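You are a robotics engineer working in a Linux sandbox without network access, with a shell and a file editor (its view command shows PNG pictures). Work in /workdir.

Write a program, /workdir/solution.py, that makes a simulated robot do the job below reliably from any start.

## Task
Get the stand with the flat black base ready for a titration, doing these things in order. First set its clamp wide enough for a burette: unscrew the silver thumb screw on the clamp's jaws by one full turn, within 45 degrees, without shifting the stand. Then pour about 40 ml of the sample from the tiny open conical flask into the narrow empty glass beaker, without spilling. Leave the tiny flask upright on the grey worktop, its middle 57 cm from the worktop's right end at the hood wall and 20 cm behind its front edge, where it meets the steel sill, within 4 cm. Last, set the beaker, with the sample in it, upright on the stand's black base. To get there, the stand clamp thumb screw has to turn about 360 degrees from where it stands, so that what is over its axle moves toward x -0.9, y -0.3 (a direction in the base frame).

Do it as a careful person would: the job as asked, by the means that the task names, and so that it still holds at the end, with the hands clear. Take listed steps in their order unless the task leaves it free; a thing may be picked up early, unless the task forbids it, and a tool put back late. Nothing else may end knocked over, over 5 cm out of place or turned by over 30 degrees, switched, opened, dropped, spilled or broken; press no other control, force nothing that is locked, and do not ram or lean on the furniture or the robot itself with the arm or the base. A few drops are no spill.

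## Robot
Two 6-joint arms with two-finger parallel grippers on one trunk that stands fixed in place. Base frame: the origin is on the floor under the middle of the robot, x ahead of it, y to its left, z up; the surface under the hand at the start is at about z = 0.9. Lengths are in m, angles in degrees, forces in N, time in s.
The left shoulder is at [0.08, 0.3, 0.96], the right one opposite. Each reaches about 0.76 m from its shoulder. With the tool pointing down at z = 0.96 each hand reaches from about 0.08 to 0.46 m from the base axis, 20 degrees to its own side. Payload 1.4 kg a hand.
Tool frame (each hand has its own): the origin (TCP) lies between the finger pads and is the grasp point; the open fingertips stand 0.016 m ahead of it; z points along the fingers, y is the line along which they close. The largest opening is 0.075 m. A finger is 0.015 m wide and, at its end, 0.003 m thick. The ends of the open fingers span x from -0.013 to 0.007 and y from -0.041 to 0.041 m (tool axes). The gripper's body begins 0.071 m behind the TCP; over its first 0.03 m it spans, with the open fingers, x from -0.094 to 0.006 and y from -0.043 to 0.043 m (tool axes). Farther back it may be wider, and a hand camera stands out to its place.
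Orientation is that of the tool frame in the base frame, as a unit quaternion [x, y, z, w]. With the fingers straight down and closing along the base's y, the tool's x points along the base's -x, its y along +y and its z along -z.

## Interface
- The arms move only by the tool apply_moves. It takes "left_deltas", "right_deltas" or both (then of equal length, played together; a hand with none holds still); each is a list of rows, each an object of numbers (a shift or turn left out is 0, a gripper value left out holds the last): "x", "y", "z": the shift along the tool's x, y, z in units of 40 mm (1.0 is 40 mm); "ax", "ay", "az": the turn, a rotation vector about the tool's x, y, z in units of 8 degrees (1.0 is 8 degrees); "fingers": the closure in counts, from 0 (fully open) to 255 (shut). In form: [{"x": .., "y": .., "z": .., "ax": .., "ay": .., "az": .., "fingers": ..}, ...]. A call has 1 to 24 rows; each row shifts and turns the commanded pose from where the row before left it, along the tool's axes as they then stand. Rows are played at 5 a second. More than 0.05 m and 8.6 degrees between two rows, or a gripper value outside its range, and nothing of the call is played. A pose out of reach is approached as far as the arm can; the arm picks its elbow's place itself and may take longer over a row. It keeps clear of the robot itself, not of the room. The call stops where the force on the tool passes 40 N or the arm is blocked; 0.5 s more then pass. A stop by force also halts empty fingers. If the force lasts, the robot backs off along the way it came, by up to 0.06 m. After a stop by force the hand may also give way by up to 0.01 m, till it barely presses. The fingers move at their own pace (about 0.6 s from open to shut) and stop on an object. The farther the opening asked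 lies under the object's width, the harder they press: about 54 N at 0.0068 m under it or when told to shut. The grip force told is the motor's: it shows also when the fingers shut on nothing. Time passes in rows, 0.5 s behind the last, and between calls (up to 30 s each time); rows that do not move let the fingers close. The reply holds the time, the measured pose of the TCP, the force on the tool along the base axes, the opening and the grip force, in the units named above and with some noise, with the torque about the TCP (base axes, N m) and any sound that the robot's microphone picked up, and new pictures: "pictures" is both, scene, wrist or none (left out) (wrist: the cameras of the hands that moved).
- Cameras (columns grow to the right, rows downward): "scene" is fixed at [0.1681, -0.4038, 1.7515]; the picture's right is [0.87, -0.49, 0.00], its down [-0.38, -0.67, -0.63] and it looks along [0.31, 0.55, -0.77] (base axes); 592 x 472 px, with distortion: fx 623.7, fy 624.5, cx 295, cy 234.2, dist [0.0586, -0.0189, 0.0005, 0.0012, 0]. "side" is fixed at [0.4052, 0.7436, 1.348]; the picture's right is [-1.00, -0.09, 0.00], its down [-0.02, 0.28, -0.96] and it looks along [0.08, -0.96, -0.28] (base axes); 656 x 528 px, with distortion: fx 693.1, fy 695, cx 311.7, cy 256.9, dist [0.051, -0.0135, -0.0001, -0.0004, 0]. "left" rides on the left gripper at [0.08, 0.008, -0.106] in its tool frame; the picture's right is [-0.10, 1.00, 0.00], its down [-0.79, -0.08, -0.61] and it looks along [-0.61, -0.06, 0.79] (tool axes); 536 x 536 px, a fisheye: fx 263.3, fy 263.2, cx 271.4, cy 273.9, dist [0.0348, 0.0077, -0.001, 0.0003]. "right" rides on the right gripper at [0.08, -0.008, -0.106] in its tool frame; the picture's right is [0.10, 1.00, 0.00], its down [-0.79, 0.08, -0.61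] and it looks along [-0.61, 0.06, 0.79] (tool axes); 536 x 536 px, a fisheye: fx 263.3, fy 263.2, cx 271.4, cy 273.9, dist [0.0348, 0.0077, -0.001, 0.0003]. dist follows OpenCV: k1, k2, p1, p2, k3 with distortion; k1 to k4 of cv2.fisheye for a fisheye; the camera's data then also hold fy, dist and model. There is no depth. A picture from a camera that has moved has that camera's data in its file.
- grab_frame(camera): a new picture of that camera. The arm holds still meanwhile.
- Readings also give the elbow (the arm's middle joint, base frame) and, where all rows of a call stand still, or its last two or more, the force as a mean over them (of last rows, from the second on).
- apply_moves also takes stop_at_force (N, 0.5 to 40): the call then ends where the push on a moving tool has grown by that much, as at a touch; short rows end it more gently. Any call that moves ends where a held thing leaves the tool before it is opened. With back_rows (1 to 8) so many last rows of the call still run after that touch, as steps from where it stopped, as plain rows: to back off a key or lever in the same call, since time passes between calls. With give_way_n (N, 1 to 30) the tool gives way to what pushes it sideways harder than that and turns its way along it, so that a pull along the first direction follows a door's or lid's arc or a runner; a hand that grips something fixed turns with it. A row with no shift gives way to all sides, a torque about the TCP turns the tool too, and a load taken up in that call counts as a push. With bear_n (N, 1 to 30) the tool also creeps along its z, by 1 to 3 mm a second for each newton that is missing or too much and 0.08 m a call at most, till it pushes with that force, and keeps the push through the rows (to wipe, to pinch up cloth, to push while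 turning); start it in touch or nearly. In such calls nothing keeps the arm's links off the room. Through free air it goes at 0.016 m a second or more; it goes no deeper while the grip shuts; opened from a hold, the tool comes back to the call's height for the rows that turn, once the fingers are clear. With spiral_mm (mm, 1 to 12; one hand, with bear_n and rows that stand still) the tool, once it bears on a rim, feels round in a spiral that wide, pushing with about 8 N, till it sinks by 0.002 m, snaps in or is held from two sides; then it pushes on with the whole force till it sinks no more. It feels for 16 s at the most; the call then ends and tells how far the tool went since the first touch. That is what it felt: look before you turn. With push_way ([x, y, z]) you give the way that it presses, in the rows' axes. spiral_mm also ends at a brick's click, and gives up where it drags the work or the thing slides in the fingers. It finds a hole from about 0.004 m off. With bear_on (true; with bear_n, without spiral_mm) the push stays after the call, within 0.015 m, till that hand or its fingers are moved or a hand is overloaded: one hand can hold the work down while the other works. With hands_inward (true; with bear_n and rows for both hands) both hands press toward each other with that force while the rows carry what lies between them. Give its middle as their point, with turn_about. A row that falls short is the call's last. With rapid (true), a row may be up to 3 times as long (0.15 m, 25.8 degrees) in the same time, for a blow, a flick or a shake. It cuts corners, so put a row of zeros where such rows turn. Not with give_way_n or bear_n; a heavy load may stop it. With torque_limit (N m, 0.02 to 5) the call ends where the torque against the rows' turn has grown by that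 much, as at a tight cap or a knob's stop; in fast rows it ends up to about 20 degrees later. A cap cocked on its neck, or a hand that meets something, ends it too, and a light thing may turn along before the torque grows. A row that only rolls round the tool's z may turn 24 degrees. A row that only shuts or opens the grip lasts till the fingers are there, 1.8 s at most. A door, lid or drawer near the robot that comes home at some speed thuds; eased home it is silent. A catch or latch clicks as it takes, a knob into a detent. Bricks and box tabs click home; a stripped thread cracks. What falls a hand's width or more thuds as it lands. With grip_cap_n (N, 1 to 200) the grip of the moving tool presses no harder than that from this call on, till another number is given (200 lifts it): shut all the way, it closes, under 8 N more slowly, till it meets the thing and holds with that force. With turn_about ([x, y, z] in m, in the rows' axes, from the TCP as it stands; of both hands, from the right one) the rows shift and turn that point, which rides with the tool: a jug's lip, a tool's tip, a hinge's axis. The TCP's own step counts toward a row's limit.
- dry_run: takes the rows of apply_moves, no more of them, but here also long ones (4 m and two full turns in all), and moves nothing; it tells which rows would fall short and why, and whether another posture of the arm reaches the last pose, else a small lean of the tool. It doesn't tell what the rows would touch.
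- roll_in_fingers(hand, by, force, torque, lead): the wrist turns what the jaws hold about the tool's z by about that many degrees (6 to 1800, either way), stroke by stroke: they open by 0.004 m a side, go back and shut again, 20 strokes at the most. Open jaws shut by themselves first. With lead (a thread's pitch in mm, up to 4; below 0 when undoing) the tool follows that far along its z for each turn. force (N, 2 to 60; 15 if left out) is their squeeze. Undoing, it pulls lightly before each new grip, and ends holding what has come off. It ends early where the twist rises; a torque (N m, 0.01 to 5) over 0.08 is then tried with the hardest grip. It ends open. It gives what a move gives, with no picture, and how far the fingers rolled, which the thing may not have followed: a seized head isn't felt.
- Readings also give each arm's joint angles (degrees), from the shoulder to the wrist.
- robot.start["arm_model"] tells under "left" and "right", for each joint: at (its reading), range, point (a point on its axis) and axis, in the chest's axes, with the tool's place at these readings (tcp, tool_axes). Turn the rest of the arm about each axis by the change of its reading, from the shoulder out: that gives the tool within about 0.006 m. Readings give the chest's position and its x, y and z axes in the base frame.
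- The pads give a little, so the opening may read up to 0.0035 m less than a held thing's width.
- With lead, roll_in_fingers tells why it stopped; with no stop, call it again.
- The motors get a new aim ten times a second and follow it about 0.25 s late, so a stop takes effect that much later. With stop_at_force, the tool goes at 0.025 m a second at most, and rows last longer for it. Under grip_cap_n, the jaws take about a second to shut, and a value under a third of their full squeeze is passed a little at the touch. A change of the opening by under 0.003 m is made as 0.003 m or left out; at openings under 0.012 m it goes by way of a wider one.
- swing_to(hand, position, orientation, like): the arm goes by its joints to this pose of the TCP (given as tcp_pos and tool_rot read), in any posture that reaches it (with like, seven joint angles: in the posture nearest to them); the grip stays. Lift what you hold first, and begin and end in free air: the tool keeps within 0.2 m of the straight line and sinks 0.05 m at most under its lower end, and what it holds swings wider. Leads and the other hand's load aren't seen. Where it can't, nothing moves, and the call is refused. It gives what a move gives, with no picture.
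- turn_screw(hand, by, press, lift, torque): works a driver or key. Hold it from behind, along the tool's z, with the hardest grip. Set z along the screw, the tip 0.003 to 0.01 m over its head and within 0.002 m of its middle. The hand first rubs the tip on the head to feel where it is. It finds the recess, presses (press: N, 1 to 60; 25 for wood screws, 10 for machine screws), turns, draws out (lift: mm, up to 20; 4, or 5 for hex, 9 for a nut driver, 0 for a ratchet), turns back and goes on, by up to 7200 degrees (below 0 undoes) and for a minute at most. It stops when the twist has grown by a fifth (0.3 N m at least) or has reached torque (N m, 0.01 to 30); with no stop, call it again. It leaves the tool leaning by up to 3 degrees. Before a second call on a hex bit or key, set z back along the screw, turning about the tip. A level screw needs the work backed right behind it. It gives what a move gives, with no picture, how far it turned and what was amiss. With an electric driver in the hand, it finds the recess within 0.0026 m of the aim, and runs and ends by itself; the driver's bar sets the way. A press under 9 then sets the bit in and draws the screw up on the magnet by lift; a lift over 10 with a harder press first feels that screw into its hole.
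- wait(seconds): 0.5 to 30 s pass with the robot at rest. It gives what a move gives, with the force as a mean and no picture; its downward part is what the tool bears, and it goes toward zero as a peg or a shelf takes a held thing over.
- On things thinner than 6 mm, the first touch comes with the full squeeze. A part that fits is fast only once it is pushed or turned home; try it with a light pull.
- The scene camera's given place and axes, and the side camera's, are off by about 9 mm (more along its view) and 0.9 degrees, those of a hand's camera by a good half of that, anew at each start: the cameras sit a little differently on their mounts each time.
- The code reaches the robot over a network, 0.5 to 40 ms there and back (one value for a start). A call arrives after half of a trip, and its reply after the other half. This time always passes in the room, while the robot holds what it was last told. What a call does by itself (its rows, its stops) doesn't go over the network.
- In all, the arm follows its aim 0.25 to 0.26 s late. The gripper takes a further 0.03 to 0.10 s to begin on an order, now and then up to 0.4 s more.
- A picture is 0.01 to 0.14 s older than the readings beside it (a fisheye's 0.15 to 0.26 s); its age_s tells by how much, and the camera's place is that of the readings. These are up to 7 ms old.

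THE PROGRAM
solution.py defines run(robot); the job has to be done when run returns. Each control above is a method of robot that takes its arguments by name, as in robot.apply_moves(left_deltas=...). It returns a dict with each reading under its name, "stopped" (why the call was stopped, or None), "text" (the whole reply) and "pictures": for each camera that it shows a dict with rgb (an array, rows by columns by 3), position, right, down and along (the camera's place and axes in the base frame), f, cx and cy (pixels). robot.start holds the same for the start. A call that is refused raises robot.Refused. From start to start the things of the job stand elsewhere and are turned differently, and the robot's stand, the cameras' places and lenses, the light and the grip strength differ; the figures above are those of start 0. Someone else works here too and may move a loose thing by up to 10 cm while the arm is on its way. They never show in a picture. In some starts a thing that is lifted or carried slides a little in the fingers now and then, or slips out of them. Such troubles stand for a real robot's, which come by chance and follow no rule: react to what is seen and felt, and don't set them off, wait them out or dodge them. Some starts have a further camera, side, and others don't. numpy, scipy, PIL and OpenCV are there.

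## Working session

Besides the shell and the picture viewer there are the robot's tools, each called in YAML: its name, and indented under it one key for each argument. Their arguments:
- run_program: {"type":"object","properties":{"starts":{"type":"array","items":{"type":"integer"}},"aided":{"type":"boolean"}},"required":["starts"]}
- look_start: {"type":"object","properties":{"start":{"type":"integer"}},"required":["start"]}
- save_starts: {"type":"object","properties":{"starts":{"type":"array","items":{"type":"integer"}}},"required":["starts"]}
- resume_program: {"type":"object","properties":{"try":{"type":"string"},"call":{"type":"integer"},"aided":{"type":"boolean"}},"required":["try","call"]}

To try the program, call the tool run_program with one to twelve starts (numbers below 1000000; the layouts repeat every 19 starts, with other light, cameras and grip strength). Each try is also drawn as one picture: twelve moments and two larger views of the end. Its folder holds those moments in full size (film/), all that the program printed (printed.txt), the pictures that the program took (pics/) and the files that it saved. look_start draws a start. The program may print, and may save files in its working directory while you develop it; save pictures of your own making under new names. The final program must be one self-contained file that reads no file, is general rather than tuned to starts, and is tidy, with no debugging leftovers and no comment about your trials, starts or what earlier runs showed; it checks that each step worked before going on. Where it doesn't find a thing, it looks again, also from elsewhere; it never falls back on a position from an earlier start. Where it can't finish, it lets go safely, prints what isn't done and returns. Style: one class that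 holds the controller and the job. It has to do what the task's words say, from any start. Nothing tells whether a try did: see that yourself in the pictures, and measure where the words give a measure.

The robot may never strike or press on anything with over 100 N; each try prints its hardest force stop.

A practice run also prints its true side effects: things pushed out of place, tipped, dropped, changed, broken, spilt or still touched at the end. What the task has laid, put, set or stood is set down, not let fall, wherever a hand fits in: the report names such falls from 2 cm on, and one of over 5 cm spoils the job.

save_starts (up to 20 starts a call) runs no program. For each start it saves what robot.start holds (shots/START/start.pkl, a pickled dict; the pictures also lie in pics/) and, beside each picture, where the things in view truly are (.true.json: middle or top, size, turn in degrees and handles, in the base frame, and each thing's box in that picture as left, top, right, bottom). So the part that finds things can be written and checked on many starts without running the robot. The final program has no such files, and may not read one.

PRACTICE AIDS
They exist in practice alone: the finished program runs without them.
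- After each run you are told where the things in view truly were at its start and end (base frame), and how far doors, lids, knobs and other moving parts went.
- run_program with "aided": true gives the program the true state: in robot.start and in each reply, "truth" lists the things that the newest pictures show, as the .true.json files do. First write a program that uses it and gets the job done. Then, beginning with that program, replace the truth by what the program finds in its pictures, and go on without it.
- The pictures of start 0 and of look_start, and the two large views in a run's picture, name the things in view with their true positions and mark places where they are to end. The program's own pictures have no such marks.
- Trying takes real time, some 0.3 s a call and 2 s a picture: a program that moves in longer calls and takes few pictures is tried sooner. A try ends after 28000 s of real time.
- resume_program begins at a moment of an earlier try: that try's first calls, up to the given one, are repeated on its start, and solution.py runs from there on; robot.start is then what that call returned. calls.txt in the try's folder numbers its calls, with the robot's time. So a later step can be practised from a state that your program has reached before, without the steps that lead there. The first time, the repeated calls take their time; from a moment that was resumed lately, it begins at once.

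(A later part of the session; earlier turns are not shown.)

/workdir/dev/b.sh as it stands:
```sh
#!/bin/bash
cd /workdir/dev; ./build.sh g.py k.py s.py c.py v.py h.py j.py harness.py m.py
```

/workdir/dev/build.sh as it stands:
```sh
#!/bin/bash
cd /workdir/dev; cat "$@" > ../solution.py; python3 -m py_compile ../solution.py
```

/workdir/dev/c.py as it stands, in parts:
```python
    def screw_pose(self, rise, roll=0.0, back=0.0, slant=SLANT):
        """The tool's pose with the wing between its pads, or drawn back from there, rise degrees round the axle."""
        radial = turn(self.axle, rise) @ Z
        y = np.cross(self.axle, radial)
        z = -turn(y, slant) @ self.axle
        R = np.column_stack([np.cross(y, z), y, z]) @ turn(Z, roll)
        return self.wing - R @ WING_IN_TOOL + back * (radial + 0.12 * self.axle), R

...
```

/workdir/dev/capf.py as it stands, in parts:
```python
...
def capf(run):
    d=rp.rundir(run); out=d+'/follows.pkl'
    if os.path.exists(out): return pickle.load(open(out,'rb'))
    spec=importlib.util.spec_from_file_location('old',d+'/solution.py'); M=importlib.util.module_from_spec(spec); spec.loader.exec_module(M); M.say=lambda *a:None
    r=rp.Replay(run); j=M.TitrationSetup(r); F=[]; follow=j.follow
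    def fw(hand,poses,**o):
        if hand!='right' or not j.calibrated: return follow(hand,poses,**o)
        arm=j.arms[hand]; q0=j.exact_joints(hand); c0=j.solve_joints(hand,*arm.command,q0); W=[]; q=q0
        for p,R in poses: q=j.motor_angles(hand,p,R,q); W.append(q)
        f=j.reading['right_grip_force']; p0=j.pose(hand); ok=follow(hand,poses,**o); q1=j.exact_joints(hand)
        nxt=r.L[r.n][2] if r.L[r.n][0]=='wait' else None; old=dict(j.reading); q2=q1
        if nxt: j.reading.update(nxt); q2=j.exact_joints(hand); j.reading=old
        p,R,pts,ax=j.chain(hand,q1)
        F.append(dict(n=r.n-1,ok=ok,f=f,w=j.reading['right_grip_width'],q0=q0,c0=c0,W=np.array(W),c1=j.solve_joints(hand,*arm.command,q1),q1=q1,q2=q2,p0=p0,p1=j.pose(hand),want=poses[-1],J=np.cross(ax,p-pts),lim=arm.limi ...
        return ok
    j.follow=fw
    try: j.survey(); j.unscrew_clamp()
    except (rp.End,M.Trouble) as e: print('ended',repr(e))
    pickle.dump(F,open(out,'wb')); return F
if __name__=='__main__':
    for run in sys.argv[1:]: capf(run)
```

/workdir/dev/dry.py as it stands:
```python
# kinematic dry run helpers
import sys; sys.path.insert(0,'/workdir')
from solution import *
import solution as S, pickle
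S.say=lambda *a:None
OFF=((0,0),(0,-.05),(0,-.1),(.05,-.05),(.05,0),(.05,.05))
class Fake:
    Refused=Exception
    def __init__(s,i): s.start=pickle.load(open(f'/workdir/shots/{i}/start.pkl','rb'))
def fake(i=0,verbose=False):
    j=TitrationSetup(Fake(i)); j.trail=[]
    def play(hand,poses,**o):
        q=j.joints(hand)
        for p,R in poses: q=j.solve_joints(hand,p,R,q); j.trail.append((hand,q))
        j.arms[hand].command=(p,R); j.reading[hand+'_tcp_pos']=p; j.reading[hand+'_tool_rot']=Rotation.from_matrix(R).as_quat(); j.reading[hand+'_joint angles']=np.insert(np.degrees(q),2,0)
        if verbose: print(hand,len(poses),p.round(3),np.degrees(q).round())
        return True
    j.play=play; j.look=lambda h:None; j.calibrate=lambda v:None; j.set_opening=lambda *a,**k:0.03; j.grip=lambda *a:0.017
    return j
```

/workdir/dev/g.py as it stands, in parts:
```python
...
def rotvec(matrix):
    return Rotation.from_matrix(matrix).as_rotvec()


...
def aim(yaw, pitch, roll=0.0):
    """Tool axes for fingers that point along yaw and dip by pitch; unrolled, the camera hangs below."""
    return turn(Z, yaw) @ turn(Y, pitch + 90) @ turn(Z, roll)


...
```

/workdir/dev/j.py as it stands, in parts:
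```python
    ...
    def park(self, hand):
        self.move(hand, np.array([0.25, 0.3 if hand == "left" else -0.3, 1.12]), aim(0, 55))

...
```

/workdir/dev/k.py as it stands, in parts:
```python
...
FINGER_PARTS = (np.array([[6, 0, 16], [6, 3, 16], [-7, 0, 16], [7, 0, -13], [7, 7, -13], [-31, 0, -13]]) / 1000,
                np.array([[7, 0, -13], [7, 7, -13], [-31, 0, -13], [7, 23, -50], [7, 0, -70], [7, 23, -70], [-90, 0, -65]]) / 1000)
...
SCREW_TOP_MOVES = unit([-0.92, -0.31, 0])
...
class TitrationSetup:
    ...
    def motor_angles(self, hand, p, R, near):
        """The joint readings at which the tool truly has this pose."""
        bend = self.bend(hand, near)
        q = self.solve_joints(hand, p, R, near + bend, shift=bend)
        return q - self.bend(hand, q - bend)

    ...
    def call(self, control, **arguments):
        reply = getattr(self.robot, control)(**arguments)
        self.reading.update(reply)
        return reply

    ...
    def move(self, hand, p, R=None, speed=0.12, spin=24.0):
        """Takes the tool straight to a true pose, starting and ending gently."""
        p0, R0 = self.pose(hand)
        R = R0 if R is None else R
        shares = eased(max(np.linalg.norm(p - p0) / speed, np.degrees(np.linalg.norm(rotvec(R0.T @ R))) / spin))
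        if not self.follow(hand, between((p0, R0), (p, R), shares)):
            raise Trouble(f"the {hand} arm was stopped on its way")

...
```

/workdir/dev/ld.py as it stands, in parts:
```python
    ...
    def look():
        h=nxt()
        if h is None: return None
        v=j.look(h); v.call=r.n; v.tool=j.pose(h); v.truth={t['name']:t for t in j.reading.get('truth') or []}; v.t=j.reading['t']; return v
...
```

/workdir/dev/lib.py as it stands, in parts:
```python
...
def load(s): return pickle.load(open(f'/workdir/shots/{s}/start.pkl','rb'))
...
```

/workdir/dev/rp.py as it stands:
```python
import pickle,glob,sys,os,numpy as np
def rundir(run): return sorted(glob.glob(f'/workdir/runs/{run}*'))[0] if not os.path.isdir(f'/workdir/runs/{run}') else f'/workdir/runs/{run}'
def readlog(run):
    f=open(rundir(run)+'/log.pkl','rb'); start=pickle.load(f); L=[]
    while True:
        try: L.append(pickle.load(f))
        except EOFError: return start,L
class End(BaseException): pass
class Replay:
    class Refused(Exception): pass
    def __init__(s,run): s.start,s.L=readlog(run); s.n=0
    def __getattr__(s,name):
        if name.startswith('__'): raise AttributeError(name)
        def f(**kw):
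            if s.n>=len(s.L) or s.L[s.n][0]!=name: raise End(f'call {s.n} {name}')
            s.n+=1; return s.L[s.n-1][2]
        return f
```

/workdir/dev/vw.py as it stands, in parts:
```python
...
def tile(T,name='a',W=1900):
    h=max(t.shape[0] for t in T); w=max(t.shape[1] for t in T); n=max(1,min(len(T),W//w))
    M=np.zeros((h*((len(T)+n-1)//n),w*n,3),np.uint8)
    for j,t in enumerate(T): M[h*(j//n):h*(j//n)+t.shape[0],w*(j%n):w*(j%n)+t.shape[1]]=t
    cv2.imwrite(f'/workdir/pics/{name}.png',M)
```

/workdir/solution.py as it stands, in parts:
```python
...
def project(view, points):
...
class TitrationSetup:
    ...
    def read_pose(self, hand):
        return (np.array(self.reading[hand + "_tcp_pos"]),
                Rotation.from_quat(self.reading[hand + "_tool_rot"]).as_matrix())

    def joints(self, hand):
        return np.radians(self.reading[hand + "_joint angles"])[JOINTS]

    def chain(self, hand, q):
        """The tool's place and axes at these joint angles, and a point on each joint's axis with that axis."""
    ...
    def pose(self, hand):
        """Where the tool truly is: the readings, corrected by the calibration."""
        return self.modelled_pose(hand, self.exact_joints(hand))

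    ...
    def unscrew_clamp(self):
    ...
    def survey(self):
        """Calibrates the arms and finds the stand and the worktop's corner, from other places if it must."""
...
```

```bash
cd /workdir/dev; export OMP_NUM_THREADS=1; cat > t67.py <<'EOF'
import sys; sys.path.insert(0,'/workdir')
from solution import *
import rp
for run,ns in (('020_start106',(99,100,156,157)),('020_start109',(77,78,113,114,167)),('020_start108',(134,))):
    s,L=rp.readlog(run); j=TitrationSetup(rp.Replay(run))
    for n in ns:
        r=L[n][2]; j.reading.update(r); p,R=j.read_pose('right'); _,_,pts,ax=j.chain('right',j.joints('right'))
        print(run[9:],n,r['stopped'],r['right_joint angles'],'F',r['right_contact_force'],'T',r['right_ft_torque'],[l for l in r['text'].split('\n') if 'reach' in l or 'sound' in l or 'heard' in l])
        if n in(99,156,113,77): print('   tcp',p.round(3),'cam',(p+R@[0.08,-0.008,-0.106]).round(3),'body',(p+R@[-0.094,0,-0.085]).round(3),'j3,4,5',*pts[3:].round(3))
EOF
python3 t67.py; sed -n 155,160p ../runs/020_start106/calls.txt | cut -c1-150
```

```text
106 99 None [6.7, 23.5, 0.0, 107.1, -59.0, 32.7, -49.9] F [-0.2, -0.6, 1.8] T [-0.05, 0.13, 0.11] []
   tcp [ 0.584 -0.116  1.123] cam [ 0.611 -0.239  1.079] body [ 0.468 -0.162  1.146] j3,4,5 [ 0.408 -0.259  1.088] [ 0.466 -0.253  1.149] [ 0.492 -0.22   1.118]
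106 100 None [6.7, 23.5, 0.0, 107.1, -59.1, 32.7, -49.9] F [-1.1, 0.7, 2.7] T [-0.04, 0.15, 0.14] []
106 156 None [6.4, 21.1, 0.0, 105.3, -50.6, 33.2, -41.2] F [3.3, -0.3, 11.2] T [-0.26, 2.51, 0.78] []
   tcp [ 0.582 -0.117  1.124] cam [ 0.601 -0.236  1.068] body [ 0.474 -0.167  1.168] j3,4,5 [ 0.406 -0.261  1.109] [ 0.468 -0.255  1.166] [ 0.493 -0.222  1.132]
106 157 None [6.4, 21.1, 0.0, 105.3, -50.6, 33.2, -41.2] F [2.6, -0.7, 11.0] T [-0.22, 2.48, 0.79] []
109 77 stopped in row 17 (right hand): the held thing left the tool; the commanded pose is now the measured one [-5.8, 15.5, 0.0, 121.1, -65.9, 22.2, -64.8] F [-0.1, 0.5, -0.4] T [-0.08, -0.13, -0.02] []
   tcp [ 0.544 -0.21   1.118] cam [ 0.569 -0.339  1.102] body [ 0.422 -0.244  1.119] j3,4,5 [ 0.361 -0.331  1.078] [ 0.417 -0.336  1.139] [ 0.446 -0.306  1.106]
109 78 None [-5.8, 15.5, 0.0, 121.1, -65.9, 22.2, -64.8] F [0.3, -0.9, -0.2] T [-0.12, 0.02, 0.03] []
109 113 None [-6.2, 14.7, 0.0, 118.4, -64.4, 22.5, -31.1] F [2.6, -2.2, 13.6] T [-0.36, 3.13, 1.1] []
   tcp [ 0.541 -0.206  1.114] cam [ 0.556 -0.325  1.056] body [ 0.434 -0.255  1.161] j3,4,5 [ 0.365 -0.333  1.092] [ 0.419 -0.339  1.155] [ 0.45  -0.31   1.123]
109 114 None [-6.2, 14.7, 0.0, 118.4, -64.4, 22.5, -31.1] F [2.6, -1.2, 14.4] T [-0.4, 3.13, 1.06] []
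109 167 None [-6.5, 14.5, 0.0, 120.2, -65.8, 21.1, -44.8] F [-0.9, 0.6, 2.5] T [0.0, 0.08, 0.07] []
108 134 None [1.1, 13.8, 0.0, 119.3, -58.1, 30.4, -47.1] F [4.0, 3.1, 1.8] T [-0.02, 0.09, -0.11] []
155 238.9 s apply_moves
156 239.9 s wait
157 244.4 s apply_moves
158 245.9 s wait
159 246.8 s apply_moves
160 248.6 s apply_moves
```

```bash
cd /workdir/dev; cat > m_look.py <<'EOF'
def run(robot):
    import pickle
    st=dict(robot.start); s0=pickle.load(open('/workdir/runs/020_start106/log.pkl','rb'))
    class R0: start={**s0,**st}
    j=TitrationSetup(R0); j.robot=robot
    def save(c,n):
        try: cv2.imwrite('z_%s.png'%n,np.asarray(robot.grab_frame(camera=c)['pictures'][c]['rgb'])[...,::-1])
        except Exception as e: print(c,e)
    for c in('scene','side','right'): save(c,c)
    for k,(p,a) in enumerate([([0.33,0.05,1.15],(-42,20)),([0.36,-0.02,1.30],(-45,45))]):
        j.move('left',np.array(p),aim(*a)); j.call('wait',seconds=0.5); save('left','l%d'%k)
    print(j.reading['right_ft_torque'])
def say(*a): pass
EOF
./build.sh g.py k.py m_look.py
```

```text
(no output)
```

resume_program:
  try: "020_start106"
  call: 158

```text
start 106: the program crashed; ended at 250 s after 6 calls; force stops 0; side effects: retort stand is still touched; stand screw is still touched; picture: runs/021_start106/film.png
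truly, at the start (base frame, m): stand clamp thumb screw middle [0.607, -0.092, 1.11], turned to 0.0 degrees (shut 0.0, open 720.0); tiny conical flask middle [0.534, 0.147, 0.953], turned 148.0 degrees; narrow beaker middle [0.48, 0.05, 0.941], turned -90.0 degrees; hood worktop middle [0.775, 0.905, 0.885], turned -90.0 degrees; retort stand base top [0.567, -0.087, 0.919], turned -90.0 degrees; spare hose middle [0.477, -0.26, 0.892]; heat knob middle [0.479, 0.335, 0.966], turned to 0.0 degrees (shut 0.0, open 270.0); stir knob middle [0.479, 0.24, 0.966], turned to 90.0 degrees (shut 0.0, open 270.0); pliers middle [0.521, -0.341, 0.907], turned 173.0 degrees; pliers handle middle [0.507, -0.368, 0.907], turned to -0.0 degrees (shut 0.0, open 24.0); pump plug middle [0.341, -0.505, 0.985], turned -117.0 degrees; hotplate power switch middle [0.549, 0.208, 0.929], turned to 11.0 degrees (shut -11.0, open 11.0); white wipe middle [0.542, -0.436, 0.901], its own corners [[0.486, -0.409, 0.901], [0.489, -0.409, 0.902], [0.598, -0.412, 0.902], [0.595, -0.412, 0.901]], 55% lying open; hotplate stirrer middle [0.563, 0.288, 1.15], turned -90.0 degrees; cold water valve middle [0.33, -0.501, 1.135], turned to 180.0 degrees (shut 0.0, open 180.0); filter flask middle [0.63, -0.321, 0.975], turned -90.0 degrees
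truly, at the end (base frame, m): stand clamp thumb screw middle [0.602, -0.1, 1.11], turned to 376.7 degrees (shut 0.0, open 720.0); tiny conical flask middle [0.534, 0.147, 0.953], turned 148.0 degrees; narrow beaker middle [0.48, 0.05, 0.941], turned -90.0 degrees; hood worktop middle [0.775, 0.905, 0.885], turned -90.0 degrees; retort stand base top [0.563, -0.093, 0.919], turned -94.0 degrees; stand clamp jaw middle [0.574, -0.081, 1.109], turned to 0.1 degrees (shut 0.0, open 55.0); retort stand middle [0.577, -0.071, 1.21], turned -94.0 degrees; funnel adaptor middle [0.63, -0.329, 1.059], turned -90.0 degrees; filter cake middle [0.63, -0.322, 1.146], turned -47.0 degrees; filter funnel middle [0.63, -0.322, 1.167], turned -62.0 degrees; funnel clamp middle [0.63, -0.366, 1.09], turned -90.0 degrees; empty rack middle [0.783, -0.133, 0.928], turned -93.0 degrees; filter flask middle [0.63, -0.321, 0.975], turned -90.0 degrees; bottle cap middle [0.828, -0.288, 1.06], turned -138.0 degrees; spare hose middle [0.477, -0.26, 0.892]; glass stopcock middle [0.73, -0.317, 0.913], turned 178.0 degrees
truly, parts that move: stand clamp thumb screw turns from 0 (shut) to 720 (open) degrees: 0 at the start, 0 to 376.7 on the way, 376.7 at the end; heat knob turns from 0 (shut) to 270 (open) degrees: 0 at the start, 0 to 0 on the way, 0 at the end; stir knob turns from 0 (shut) to 270 (open) degrees: 90 at the start, 90 to 90 on the way, 90 at the end; pliers handle turns from 0 (shut) to 24 (open) degrees: -0 at the start, -0 to -0 on the way, -0 at the end; hotplate power switch turns from -11 (shut) to 11 (open) degrees: 11 at the start, 11 to 11 on the way, 11 at the end; cold water valve turns from 0 (shut) to 180 (open) degrees: 180 at the start, 180 to 180 on the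 way, 180 at the end; air valve turns from 0 (shut) to 180 (open) degrees: -0 at the start, -0 to -0 on the way, -0 at the end; nitrogen valve turns from 0 (shut) to 180 (open) degrees: -0 at the start, -0 to -0 on the way, -0 at the end
Traceback (most recent call last):
  File "solution.py", line 551, in run
    j.move('left',np.array(p),aim(*a)); j.call('wait',seconds=0.5); save('left','l%d'%k)
    ~~~~~~^^^^^^^^^^^^^^^^^^^^^^^^^^^^
  File "solution.py", line 365, in move
    if not self.follow(hand, between((p0, R0), (p, R), shares)):
           ~~~~~~~~~~~^^^^^^^^^^^^^^^^^^^^^^^^^^^^^^^^^^^^^^^^^
  File "solution.py", line 355, in follow
    wanted = self.motor_angles(hand, p, R, q)
  File "solution.py", line 308, in motor_angles
    q = self.solve_joints(hand, p, R, near + bend, shift=bend)
  File "solution.py", line 273, in solve_joints
    raise Trouble(f"the {hand} hand does not reach {np.round(p, 3)}")
<run_path>.Trouble: the left hand does not reach [3.510e-01 1.000e-03 1.252e+00]
```

```bash
cd /workdir/runs/021_start106; ls . film; python3 - <<'EOF'
import cv2,numpy as np,glob
T=[cv2.imread(f) for f in sorted(glob.glob('z_*.png'))]; print([t.shape for t in T])
T=[cv2.resize(t,None,fx=800/t.shape[0],fy=800/t.shape[0],interpolation=cv2.INTER_CUBIC) for t in T]
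W=max(t.shape[1] for t in T); T=[np.pad(t,((0,0),(0,W-t.shape[1]),(0,0))) for t in T]
if len(T)%2: T.append(0*T[0])
cv2.imwrite('/workdir/pics/a.png',np.vstack([np.hstack(T[i:i+2]) for i in range(0,len(T),2)]))
EOF
```

```text
.:
calls.txt
film
film.png
pics
printed.txt
solution.py
z_l0.png
z_right.png
z_scene.png
z_side.png

film:
00_0s.png
01_19s.png
02_37s.png
03_51s.png
04_70s.png
05_100s.png
06_121s.png
07_143s.png
08_172s.png
09_191s.png
10_225s.png
11_250s.png
[(536, 536, 3), (536, 536, 3), (472, 592, 3), (528, 656, 3)]
```

View /workdir/pics/a.png

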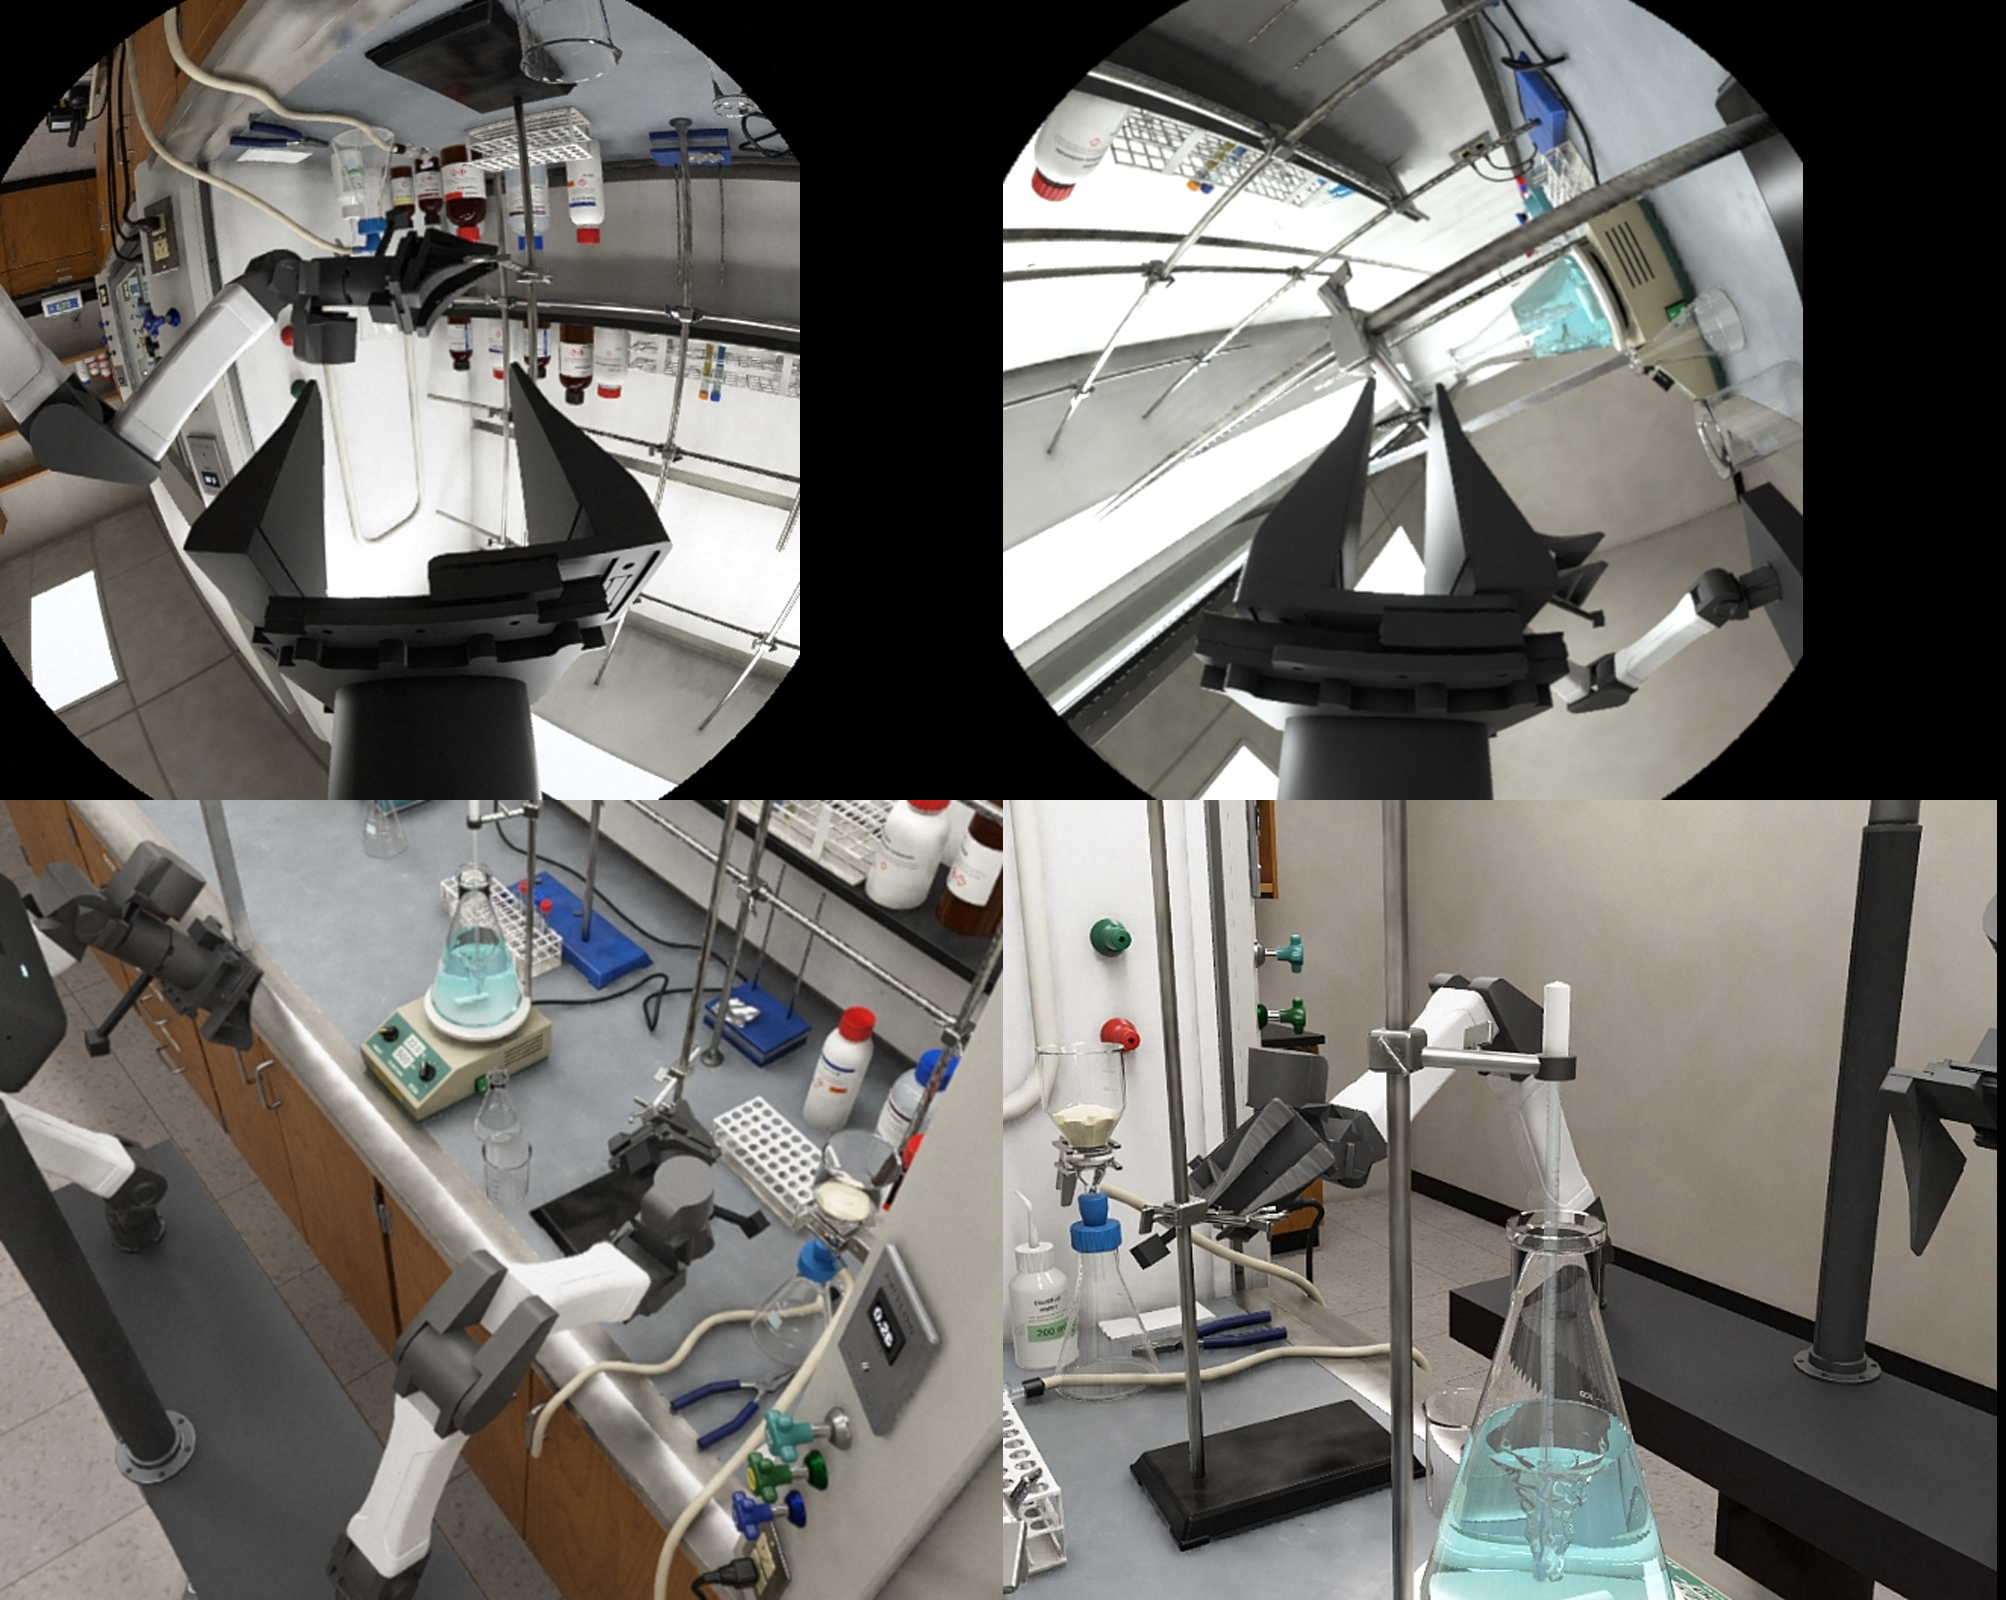

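```bash
cd /workdir/dev; ./b.sh; export OMP_NUM_THREADS=1; cat > caps.py <<'EOF'
# replay the screw phase and keep each right-hand view
import sys,os,pickle,importlib.util,numpy as np,rp,time
def caps(run):
    d=rp.rundir(run); out=d+'/sviews.pkl'
    if os.path.exists(out): return pickle.load(open(out,'rb'))
    spec=importlib.util.spec_from_file_location('old',d+'/solution.py'); M=importlib.util.module_from_spec(spec); spec.loader.exec_module(M); M.say=lambda *a:None
    r=rp.Replay(run); j=M.TitrationSetup(r); V=[]; look=j.look; lw=j.locate_wing
    def lk(h):
        v=look(h); v.call=r.n-1; v.tool=j.pose(h); v.truth={t['name']:t for t in j.reading.get('truth') or []}; V.append(v); return v
    def locate(views,*a,**k):
        res=lw(views,*a,**k)
        for v in views: v.wing=np.array(j.wing); v.found=res
        return res
    j.look=lk; j.locate_wing=locate
    try: j.survey(); j.unscrew_clamp()
    except (rp.End,M.Trouble) as e: print('ended',repr(e))
    for v in V:
        for k in('looks','rays'): v.__dict__.pop(k,None)
    res=dict(views=V,base=j.base,axle=j.axle,rises=j.rises); pickle.dump(res,open(out,'wb')); return res
if __name__=='__main__':
    for run in sys.argv[1:]: caps(run)
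EOF
python3 caps.py 020_start107 020_start106 & python3 caps.py 020_start108 020_start109; wait; cat > t68.py <<'EOF'
from ld import *
from caps import caps
def rect(v,O,U,W,us,ws,label):
    P=O+us[None,:,None]*U+ws[:,None,None]*W; uv=project(v,P).astype(np.float32)
    im=cv2.remap(np.ascontiguousarray(v.rgb[...,::-1]),uv[...,0],uv[...,1],cv2.INTER_CUBIC)
    for k,u in enumerate(us):
        if round(u*1e4)%100==0: im[::6,k]=(0,0,255); cv2.putText(im,'%d'%round(u*1000),(k+1,10),0,0.35,(0,0,255),1)
    for k,w in enumerate(ws):
        if round(w*1e4)%100==0: im[k,::6]=(0,0,255); cv2.putText(im,'%d'%round(w*1000),(0,k-1),0,0.35,(0,0,255),1)
    cv2.putText(im,label,(30,30),0,0.5,(0,160,0),2); return im
T=[]
for run in ('020_start107','020_start108'):
    C=caps(run); a=C['axle']; r=np.cross(a,Z); V=[v for v in C['views'] if hasattr(v,'wing')][:6]
    for v in V[:1]+V[2:3]+V[5:6]:
        e=v.p-v.wing; lab='eye a%.0f r%.0f z%.0f'%(e@a*1000,e@r*1000,e[2]*1000); print(lab)
        us=np.arange(-300,800,2)/1e4
        if abs(e[2])>abs(e@a)*0.7: T.append(rect(v,v.wing,r,a,us,np.arange(-600,200,2)/1e4,'top '+lab))
        else: T.append(rect(v,v.wing-0.018*a,r,Z,us,np.arange(400,-400,-2)/1e4,'side '+lab))
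tile(T,W=1700)
EOF
python3 t68.py
```

```text
eye a106 r133 z97
eye a105 r166 z-24
eye a134 r67 z15
eye a104 r131 z102
eye a103 r169 z-19
eye a135 r63 z24
```

View /workdir/pics/a.png

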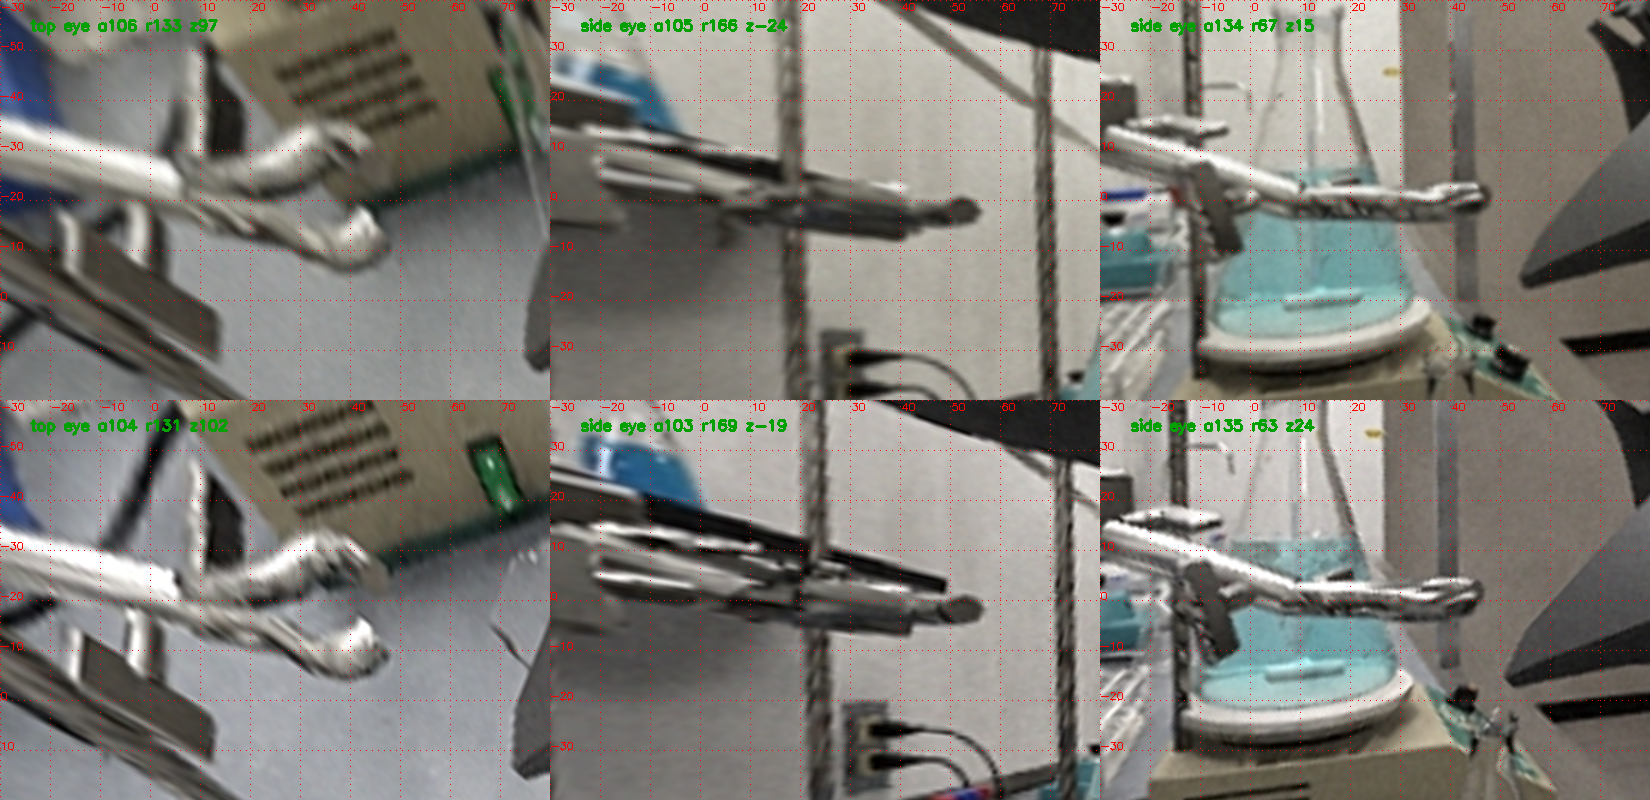

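```bash
cd /workdir/dev; export OMP_NUM_THREADS=1; cat > t69.py <<'EOF'
from ld import *
from capf import capf
from scipy.spatial import ConvexHull
j=TitrationSetup.__new__(TitrationSetup); j.axle=np.cross(Z,SCREW_TOP_MOVES); j.wing=np.zeros(3); j.rises=(56,101); a=j.axle; r=np.cross(a,Z)
JAW=np.array([[0,-17],[10,-18],[20,-16],[30,-13],[38,-10.5],[43,-11]])/1000; JP=np.array([np.interp(np.arange(0,44)/1000,JAW[:,0],JAW[:,1]),np.arange(0,44)/1000]).T@np.array([a,r])
def cloud(op):
    P=[]
    for part in FINGER_PARTS:
        for side in(1,-1):
            c=(part+op/2*Y)*[1,side,1]; H=ConvexHull(c)
            w=np.array([(i,k,20-i-k) for i in range(21) for k in range(21-i)])/20
            P+= [w@c[s] for s in H.simplices]
    return spatial.KDTree(np.vstack(P))
CL={}
def gap(p,R,op):
    op=round(op,3)
    if op not in CL: CL[op]=cloud(op)
    d,i=CL[op].query((JP-p)@R); k=d.argmin(); return (d[k]-0.004)*1000,k,(CL[op].data[i[k]]*1000).round()
if __name__=='__main__':
  for sl in (46,40,34):
    print('slant',sl)
    for roll,op in((0,0.006),(-22,0.006),(-22,0.03),(0,0.021),(0,0.03),(20,0.021),(40,0.021),(40,0.03)):
        print('  roll',roll,op,*['%d:%.1f'%(rise,gap(*j.screw_pose(rise,roll,0,sl),op)[0]) for rise in range(56,112,9)])
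  for run in ('020_start106','020_start107','020_start108','020_start109'):
    for f in capf(run):
        if f['f']>4: print(run[9:],f['n'],f['w'],gap(f['p1'][0]-f['wing'],f['p1'][1],f['w']))
EOF
python3 t69.py
```

```text
slant 46
  roll 0 0.006 56:7.6 65:7.6 74:6.5 83:3.4 92:3.4 101:4.5 110:7.6
  roll -22 0.006 56:6.6 65:6.1 74:4.4 83:4.8 92:6.6 101:6.6 110:6.6
  roll -22 0.03 56:9.2 65:10.8 74:10.8 83:5.0 92:1.2 101:1.5 110:3.0
  roll 0 0.021 56:6.8 65:5.1 74:3.4 83:5.0 92:7.6 101:3.7 110:3.8
  roll 0 0.03 56:5.0 65:3.4 74:4.2 83:8.2 92:11.3 101:6.0 110:3.5
  roll 20 0.021 56:6.0 65:5.8 74:5.1 83:3.2 92:2.1 101:5.5 110:8.3
  roll 40 0.021 56:3.9 65:4.2 74:4.5 83:4.8 92:5.0 101:3.5 110:4.0
  roll 40 0.03 56:2.2 65:2.4 74:2.6 83:2.4 92:1.7 101:1.2 110:4.8
slant 40
  roll 0 0.006 56:7.3 65:7.3 74:7.3 83:7.3 92:7.3 101:7.3 110:7.3
  roll -22 0.006 56:6.4 65:6.4 74:6.4 83:6.4 92:6.4 101:6.4 110:6.4
  roll -22 0.03 56:11.0 65:11.0 74:11.0 83:8.2 92:5.0 101:4.7 110:5.2
  roll 0 0.021 56:8.7 65:7.9 74:7.1 83:8.7 92:10.6 101:7.7 110:7.2
  roll 0 0.03 56:7.5 65:6.8 74:8.0 83:11.3 92:13.8 101:9.6 110:7.1
  roll 20 0.021 56:6.8 65:7.0 74:7.1 83:6.4 92:6.1 101:8.5 110:8.5
  roll 40 0.021 56:4.2 65:4.6 74:4.9 83:5.3 92:5.6 101:5.8 110:5.9
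  roll 40 0.03 56:2.9 65:3.3 74:3.8 83:4.3 92:4.4 101:4.8 110:7.6
slant 34
  roll 0 0.006 56:7.2 65:7.2 74:7.2 83:7.2 92:7.2 101:7.2 110:7.2
  roll -22 0.006 56:6.4 65:6.4 74:6.4 83:6.4 92:6.4 101:6.4 110:6.4
  roll -22 0.03 56:11.4 65:11.4 74:11.4 83:11.2 92:8.5 101:7.7 110:7.2
  roll 0 0.021 56:10.1 65:10.5 74:10.6 83:11.0 92:11.0 101:11.0 110:10.5
  roll 0 0.03 56:9.8 65:10.0 74:11.3 83:14.2 92:14.5 101:12.7 110:10.5
  roll 20 0.021 56:7.2 65:7.7 74:8.2 83:8.5 92:8.7 101:8.7 110:8.7
  roll 40 0.021 56:4.5 65:4.8 74:5.2 83:5.6 92:6.0 101:6.3 110:6.5
  roll 40 0.03 56:3.4 65:4.1 74:4.9 83:5.8 92:6.8 101:8.1 110:8.8
106 82 0.0065 (np.float64(10.262507756076218), np.int64(0), array([-8., -3., 15.]))
106 99 0.0217 (np.float64(3.798602180288093), np.int64(38), array([-30.,  11., -12.]))
106 116 0.0061 (np.float64(4.334637779563657), np.int64(38), array([-31.,   3., -13.]))
106 135 0.0069 (np.float64(9.593259695626623), np.int64(0), array([-8., -3., 15.]))
106 156 0.0205 (np.float64(6.541615433366754), np.int64(28), array([-21.,  10.,  -1.]))
107 77 0.0192 (np.float64(6.089028482601061), np.int64(42), array([-37., -10., -18.]))
107 95 0.005 (np.float64(9.982152969412757), np.int64(0), array([-9., -3., 13.]))
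107 114 0.0218 (np.float64(5.234047040042964), np.int64(38), array([-34.,  11., -16.]))
107 132 0.0048 (np.float64(11.83770944411541), np.int64(0), array([-11.,  -2.,  12.]))
107 149 0.0218 (np.float64(5.4932081768536705), np.int64(38), array([-31.,  11., -13.]))
108 78 0.0046 (np.float64(11.492168320104613), np.int64(0), array([-7., -2., 16.]))
108 97 0.0216 (np.float64(4.744597187396628), np.int64(38), array([-29.,  11., -10.]))
108 115 0.0046 (np.float64(13.122094636234937), np.int64(0), array([-7., -2., 16.]))
108 134 0.0216 (np.float64(5.757984594694529), np.int64(38), array([-29.,  11., -10.]))
109 77 0.0045 (np.float64(5.41503181053293), np.int64(41), array([-37.,   2., -18.]))
109 94 0.0051 (np.float64(9.459685291913617), np.int64(0), array([-9., -3., 13.]))
109 113 0.0213 (np.float64(4.273594786174071), np.int64(25), array([-21.,  10.,  -1.]))
109 130 0.0195 (np.float64(5.344032759840205), np.int64(43), array([-37., -10., -18.]))
109 148 0.0061 (np.float64(8.625676197377791), np.int64(0), array([-8., -3., 15.]))
109 167 0.0216 (np.float64(2.309581213122441), np.int64(38), array([-31.,  11., -13.]))
```

```bash
cd /workdir/dev; export OMP_NUM_THREADS=1; cat > t70.py <<'EOF'
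from dry import *
for off in OFF:
    j=fake(0); j.axle=np.cross(Z,SCREW_TOP_MOVES); j.wing=np.array([0.557+off[0],-0.092+off[1],1.11]); j.park('right'); j.move('right',*j.screw_pose(60,0,0.14,80)); j.move('right',*j.screw_pose(76,0,0.03))
    L=np.degrees(j.arms['right'].limits.T); o=[]
    for sl in (46,42,39,36):
        ok=[]
        for rise in range(40,125):
            try: q=np.degrees(j.motor_angles('right',*j.screw_pose(rise,0,0,sl),j.joints('right'))); m=np.minimum(q-L[0],L[1]-q).min()
            except Trouble: continue
            if m>0: ok.append((rise,q))
        (r0,q0),(r1,q1)=ok[0],ok[-1]; o.append('%d: %d-%d j3 %d..%d j4 %d..%d j5 %d..%d'%(sl,r0,r1,q0[3],q1[3],min(q[4] for r,q in ok),q1[4],q0[5],q1[5]))
    print(off,' | '.join(o))
EOF
python3 t70.py
```

```text
(0, 0) 46: 40-114 j3 69..-86 j4 37..38 j5 -98..-84 | 42: 40-114 j3 73..-86 j4 32..33 j5 -100..-83 | 39: 40-114 j3 77..-86 j4 28..29 j5 -103..-81 | 36: 40-113 j3 84..-86 j4 24..26 j5 -105..-80
(0, -0.05) 46: 40-111 j3 78..-87 j4 30..32 j5 -107..-79 | 42: 40-110 j3 85..-86 j4 25..27 j5 -110..-77 | 39: 42-109 j3 84..-86 j4 21..23 j5 -113..-75 | 36: 44-108 j3 85..-86 j4 17..19 j5 -117..-73
(0, -0.1) 46: 42-107 j3 85..-86 j4 22..25 j5 -117..-74 | 42: 62-106 j3 44..-87 j4 17..20 j5 -117..-70 | 39: 70-104 j3 30..-86 j4 14..16 j5 -117..-68 | 36: 76-102 j3 20..-85 j4 10..12 j5 -117..-65
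(0.05, -0.05) 46: 48-114 j3 72..-86 j4 29..32 j5 -106..-78 | 42: 50-113 j3 72..-86 j4 24..27 j5 -109..-75 | 39: 52-113 j3 72..-87 j4 21..23 j5 -112..-73 | 36: 54-111 j3 74..-85 j4 17..20 j5 -115..-71
(0.05, 0) 46: 47-118 j3 68..-86 j4 36..38 j5 -99..-83 | 42: 49-118 j3 64..-86 j4 31..33 j5 -101..-81 | 39: 50-118 j3 66..-87 j4 27..29 j5 -103..-79 | 36: 51-117 j3 69..-86 j4 23..26 j5 -105..-77
(0.05, 0.05) 46: 48-123 j3 60..-87 j4 42..43 j5 -92..-87 | 42: 49-123 j3 59..-86 j4 37..38 j5 -94..-86 | 39: 50-124 j3 58..-87 j4 33..35 j5 -95..-85 | 36: 51-124 j3 58..-87 j4 29..31 j5 -96..-83
```

```bash
cd /workdir/dev; export OMP_NUM_THREADS=1; cat > t71.py <<'EOF'
from ld import *
from capf import capf
import glob
np.set_printoptions(precision=1,floatmode='fixed',sign=' ')
for d in sorted(sum([glob.glob('/workdir/runs/%s*/log.pkl'%a) for a in sys.argv[1:]],[])):
    run=d.split('/')[-2]; F=[f for f in capf(run) if f['f']<4][2:-2]
    E=np.array([np.r_[(f['p1'][0]-f['want'][0])*1000,np.degrees(rotvec(f['p1'][1]@f['want'][1].T))] for f in F]); S2=np.degrees([np.abs(f['q2']-f['q1']).max() for f in F])
    print(run,len(F),'mean',E.mean(0),'sd',E.std(0),'settle %.2f'%S2.max(),'notok',[f['n'] for f in F if not f['ok']])
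    s,L=rp.readlog(run); print('   ',[(n,r['stopped'] or [l for l in r['text'].split('\n') if 'reach' in l]) for n,(a,b,r) in enumerate(L) if r.get('stopped') or 'reach' in r.get('text','')])
    if run.endswith('108'):
        for f,e in list(zip(F,E))[:16]: print('      ',f['n'],len(f['W']),e)
EOF
python3 t71.py 020
```

```text
020_start106 52 mean [ 0.5 -1.4  0.7  0.1 -0.1 -0.1] sd [ 1.5  0.9  2.4  0.2  0.4  0.2] settle 0.21 notok []
    []
020_start107 37 mean [ 0.5  0.7 -0.8 -0.0  0.1 -0.0] sd [ 0.6  0.6  1.7  0.2  0.3  0.1] settle 0.10 notok []
    []
020_start108 33 mean [-3.9 -2.9  0.6  0.3  0.5 -0.1] sd [ 2.2  1.8  2.0  0.2  0.3  0.2] settle 0.06 notok []
    [(75, 'stopped in row 1 (right hand): the held thing left the tool; the commanded pose is now the measured one'), (112, 'stopped in row 1 (right hand): the held thing left the tool; the commanded pose is now the measured one')]
       57 5 [-1.7 -0.6  0.4  0.2 -0.2 -0.1]
       60 5 [-0.8 -0.4 -1.5  0.2  0.3  0.1]
       63 9 [-0.9  0.5 -1.4  0.2  0.1 -0.1]
       66 9 [-1.1  0.3 -1.6 -0.0  0.1  0.1]
       69 9 [-0.9 -0.3 -1.0  0.2  0.2 -0.0]
       73 1 [ 0.7  0.1 -1.0  0.2 -0.1  0.2]
       74 4 [-0.9 -1.7  0.6  0.2 -0.2  0.2]
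       81 4 [-3.9 -2.6 -0.5  0.4  0.5 -0.4]
       82 1 [-4.8 -1.8  2.0  0.2  0.3 -0.1]
       85 9 [-4.7 -1.1  0.7  0.3  0.6  0.0]
       88 9 [-4.3 -2.8  0.1  0.4  0.7 -0.1]
       91 4 [-3.4 -2.8  0.3  0.1  0.7  0.0]
       92 5 [-2.9 -4.1  0.8  0.3  0.5 -0.2]
       93 1 [-3.4 -4.5 -2.4 -0.3  1.0 -0.3]
       94 5 [-3.6 -3.1  2.3  0.3  0.3 -0.1]
       100 4 [-4.3 -2.2  0.6  0.5  0.6 -0.2]
020_start109 45 mean [ 0.0 -0.0 -0.9  0.2  0.2 -0.0] sd [ 1.0  0.9  1.6  0.2  0.3  0.1] settle 0.10 notok []
    [(77, 'stopped in row 17 (right hand): the held thing left the tool; the commanded pose is now the measured one')]
```

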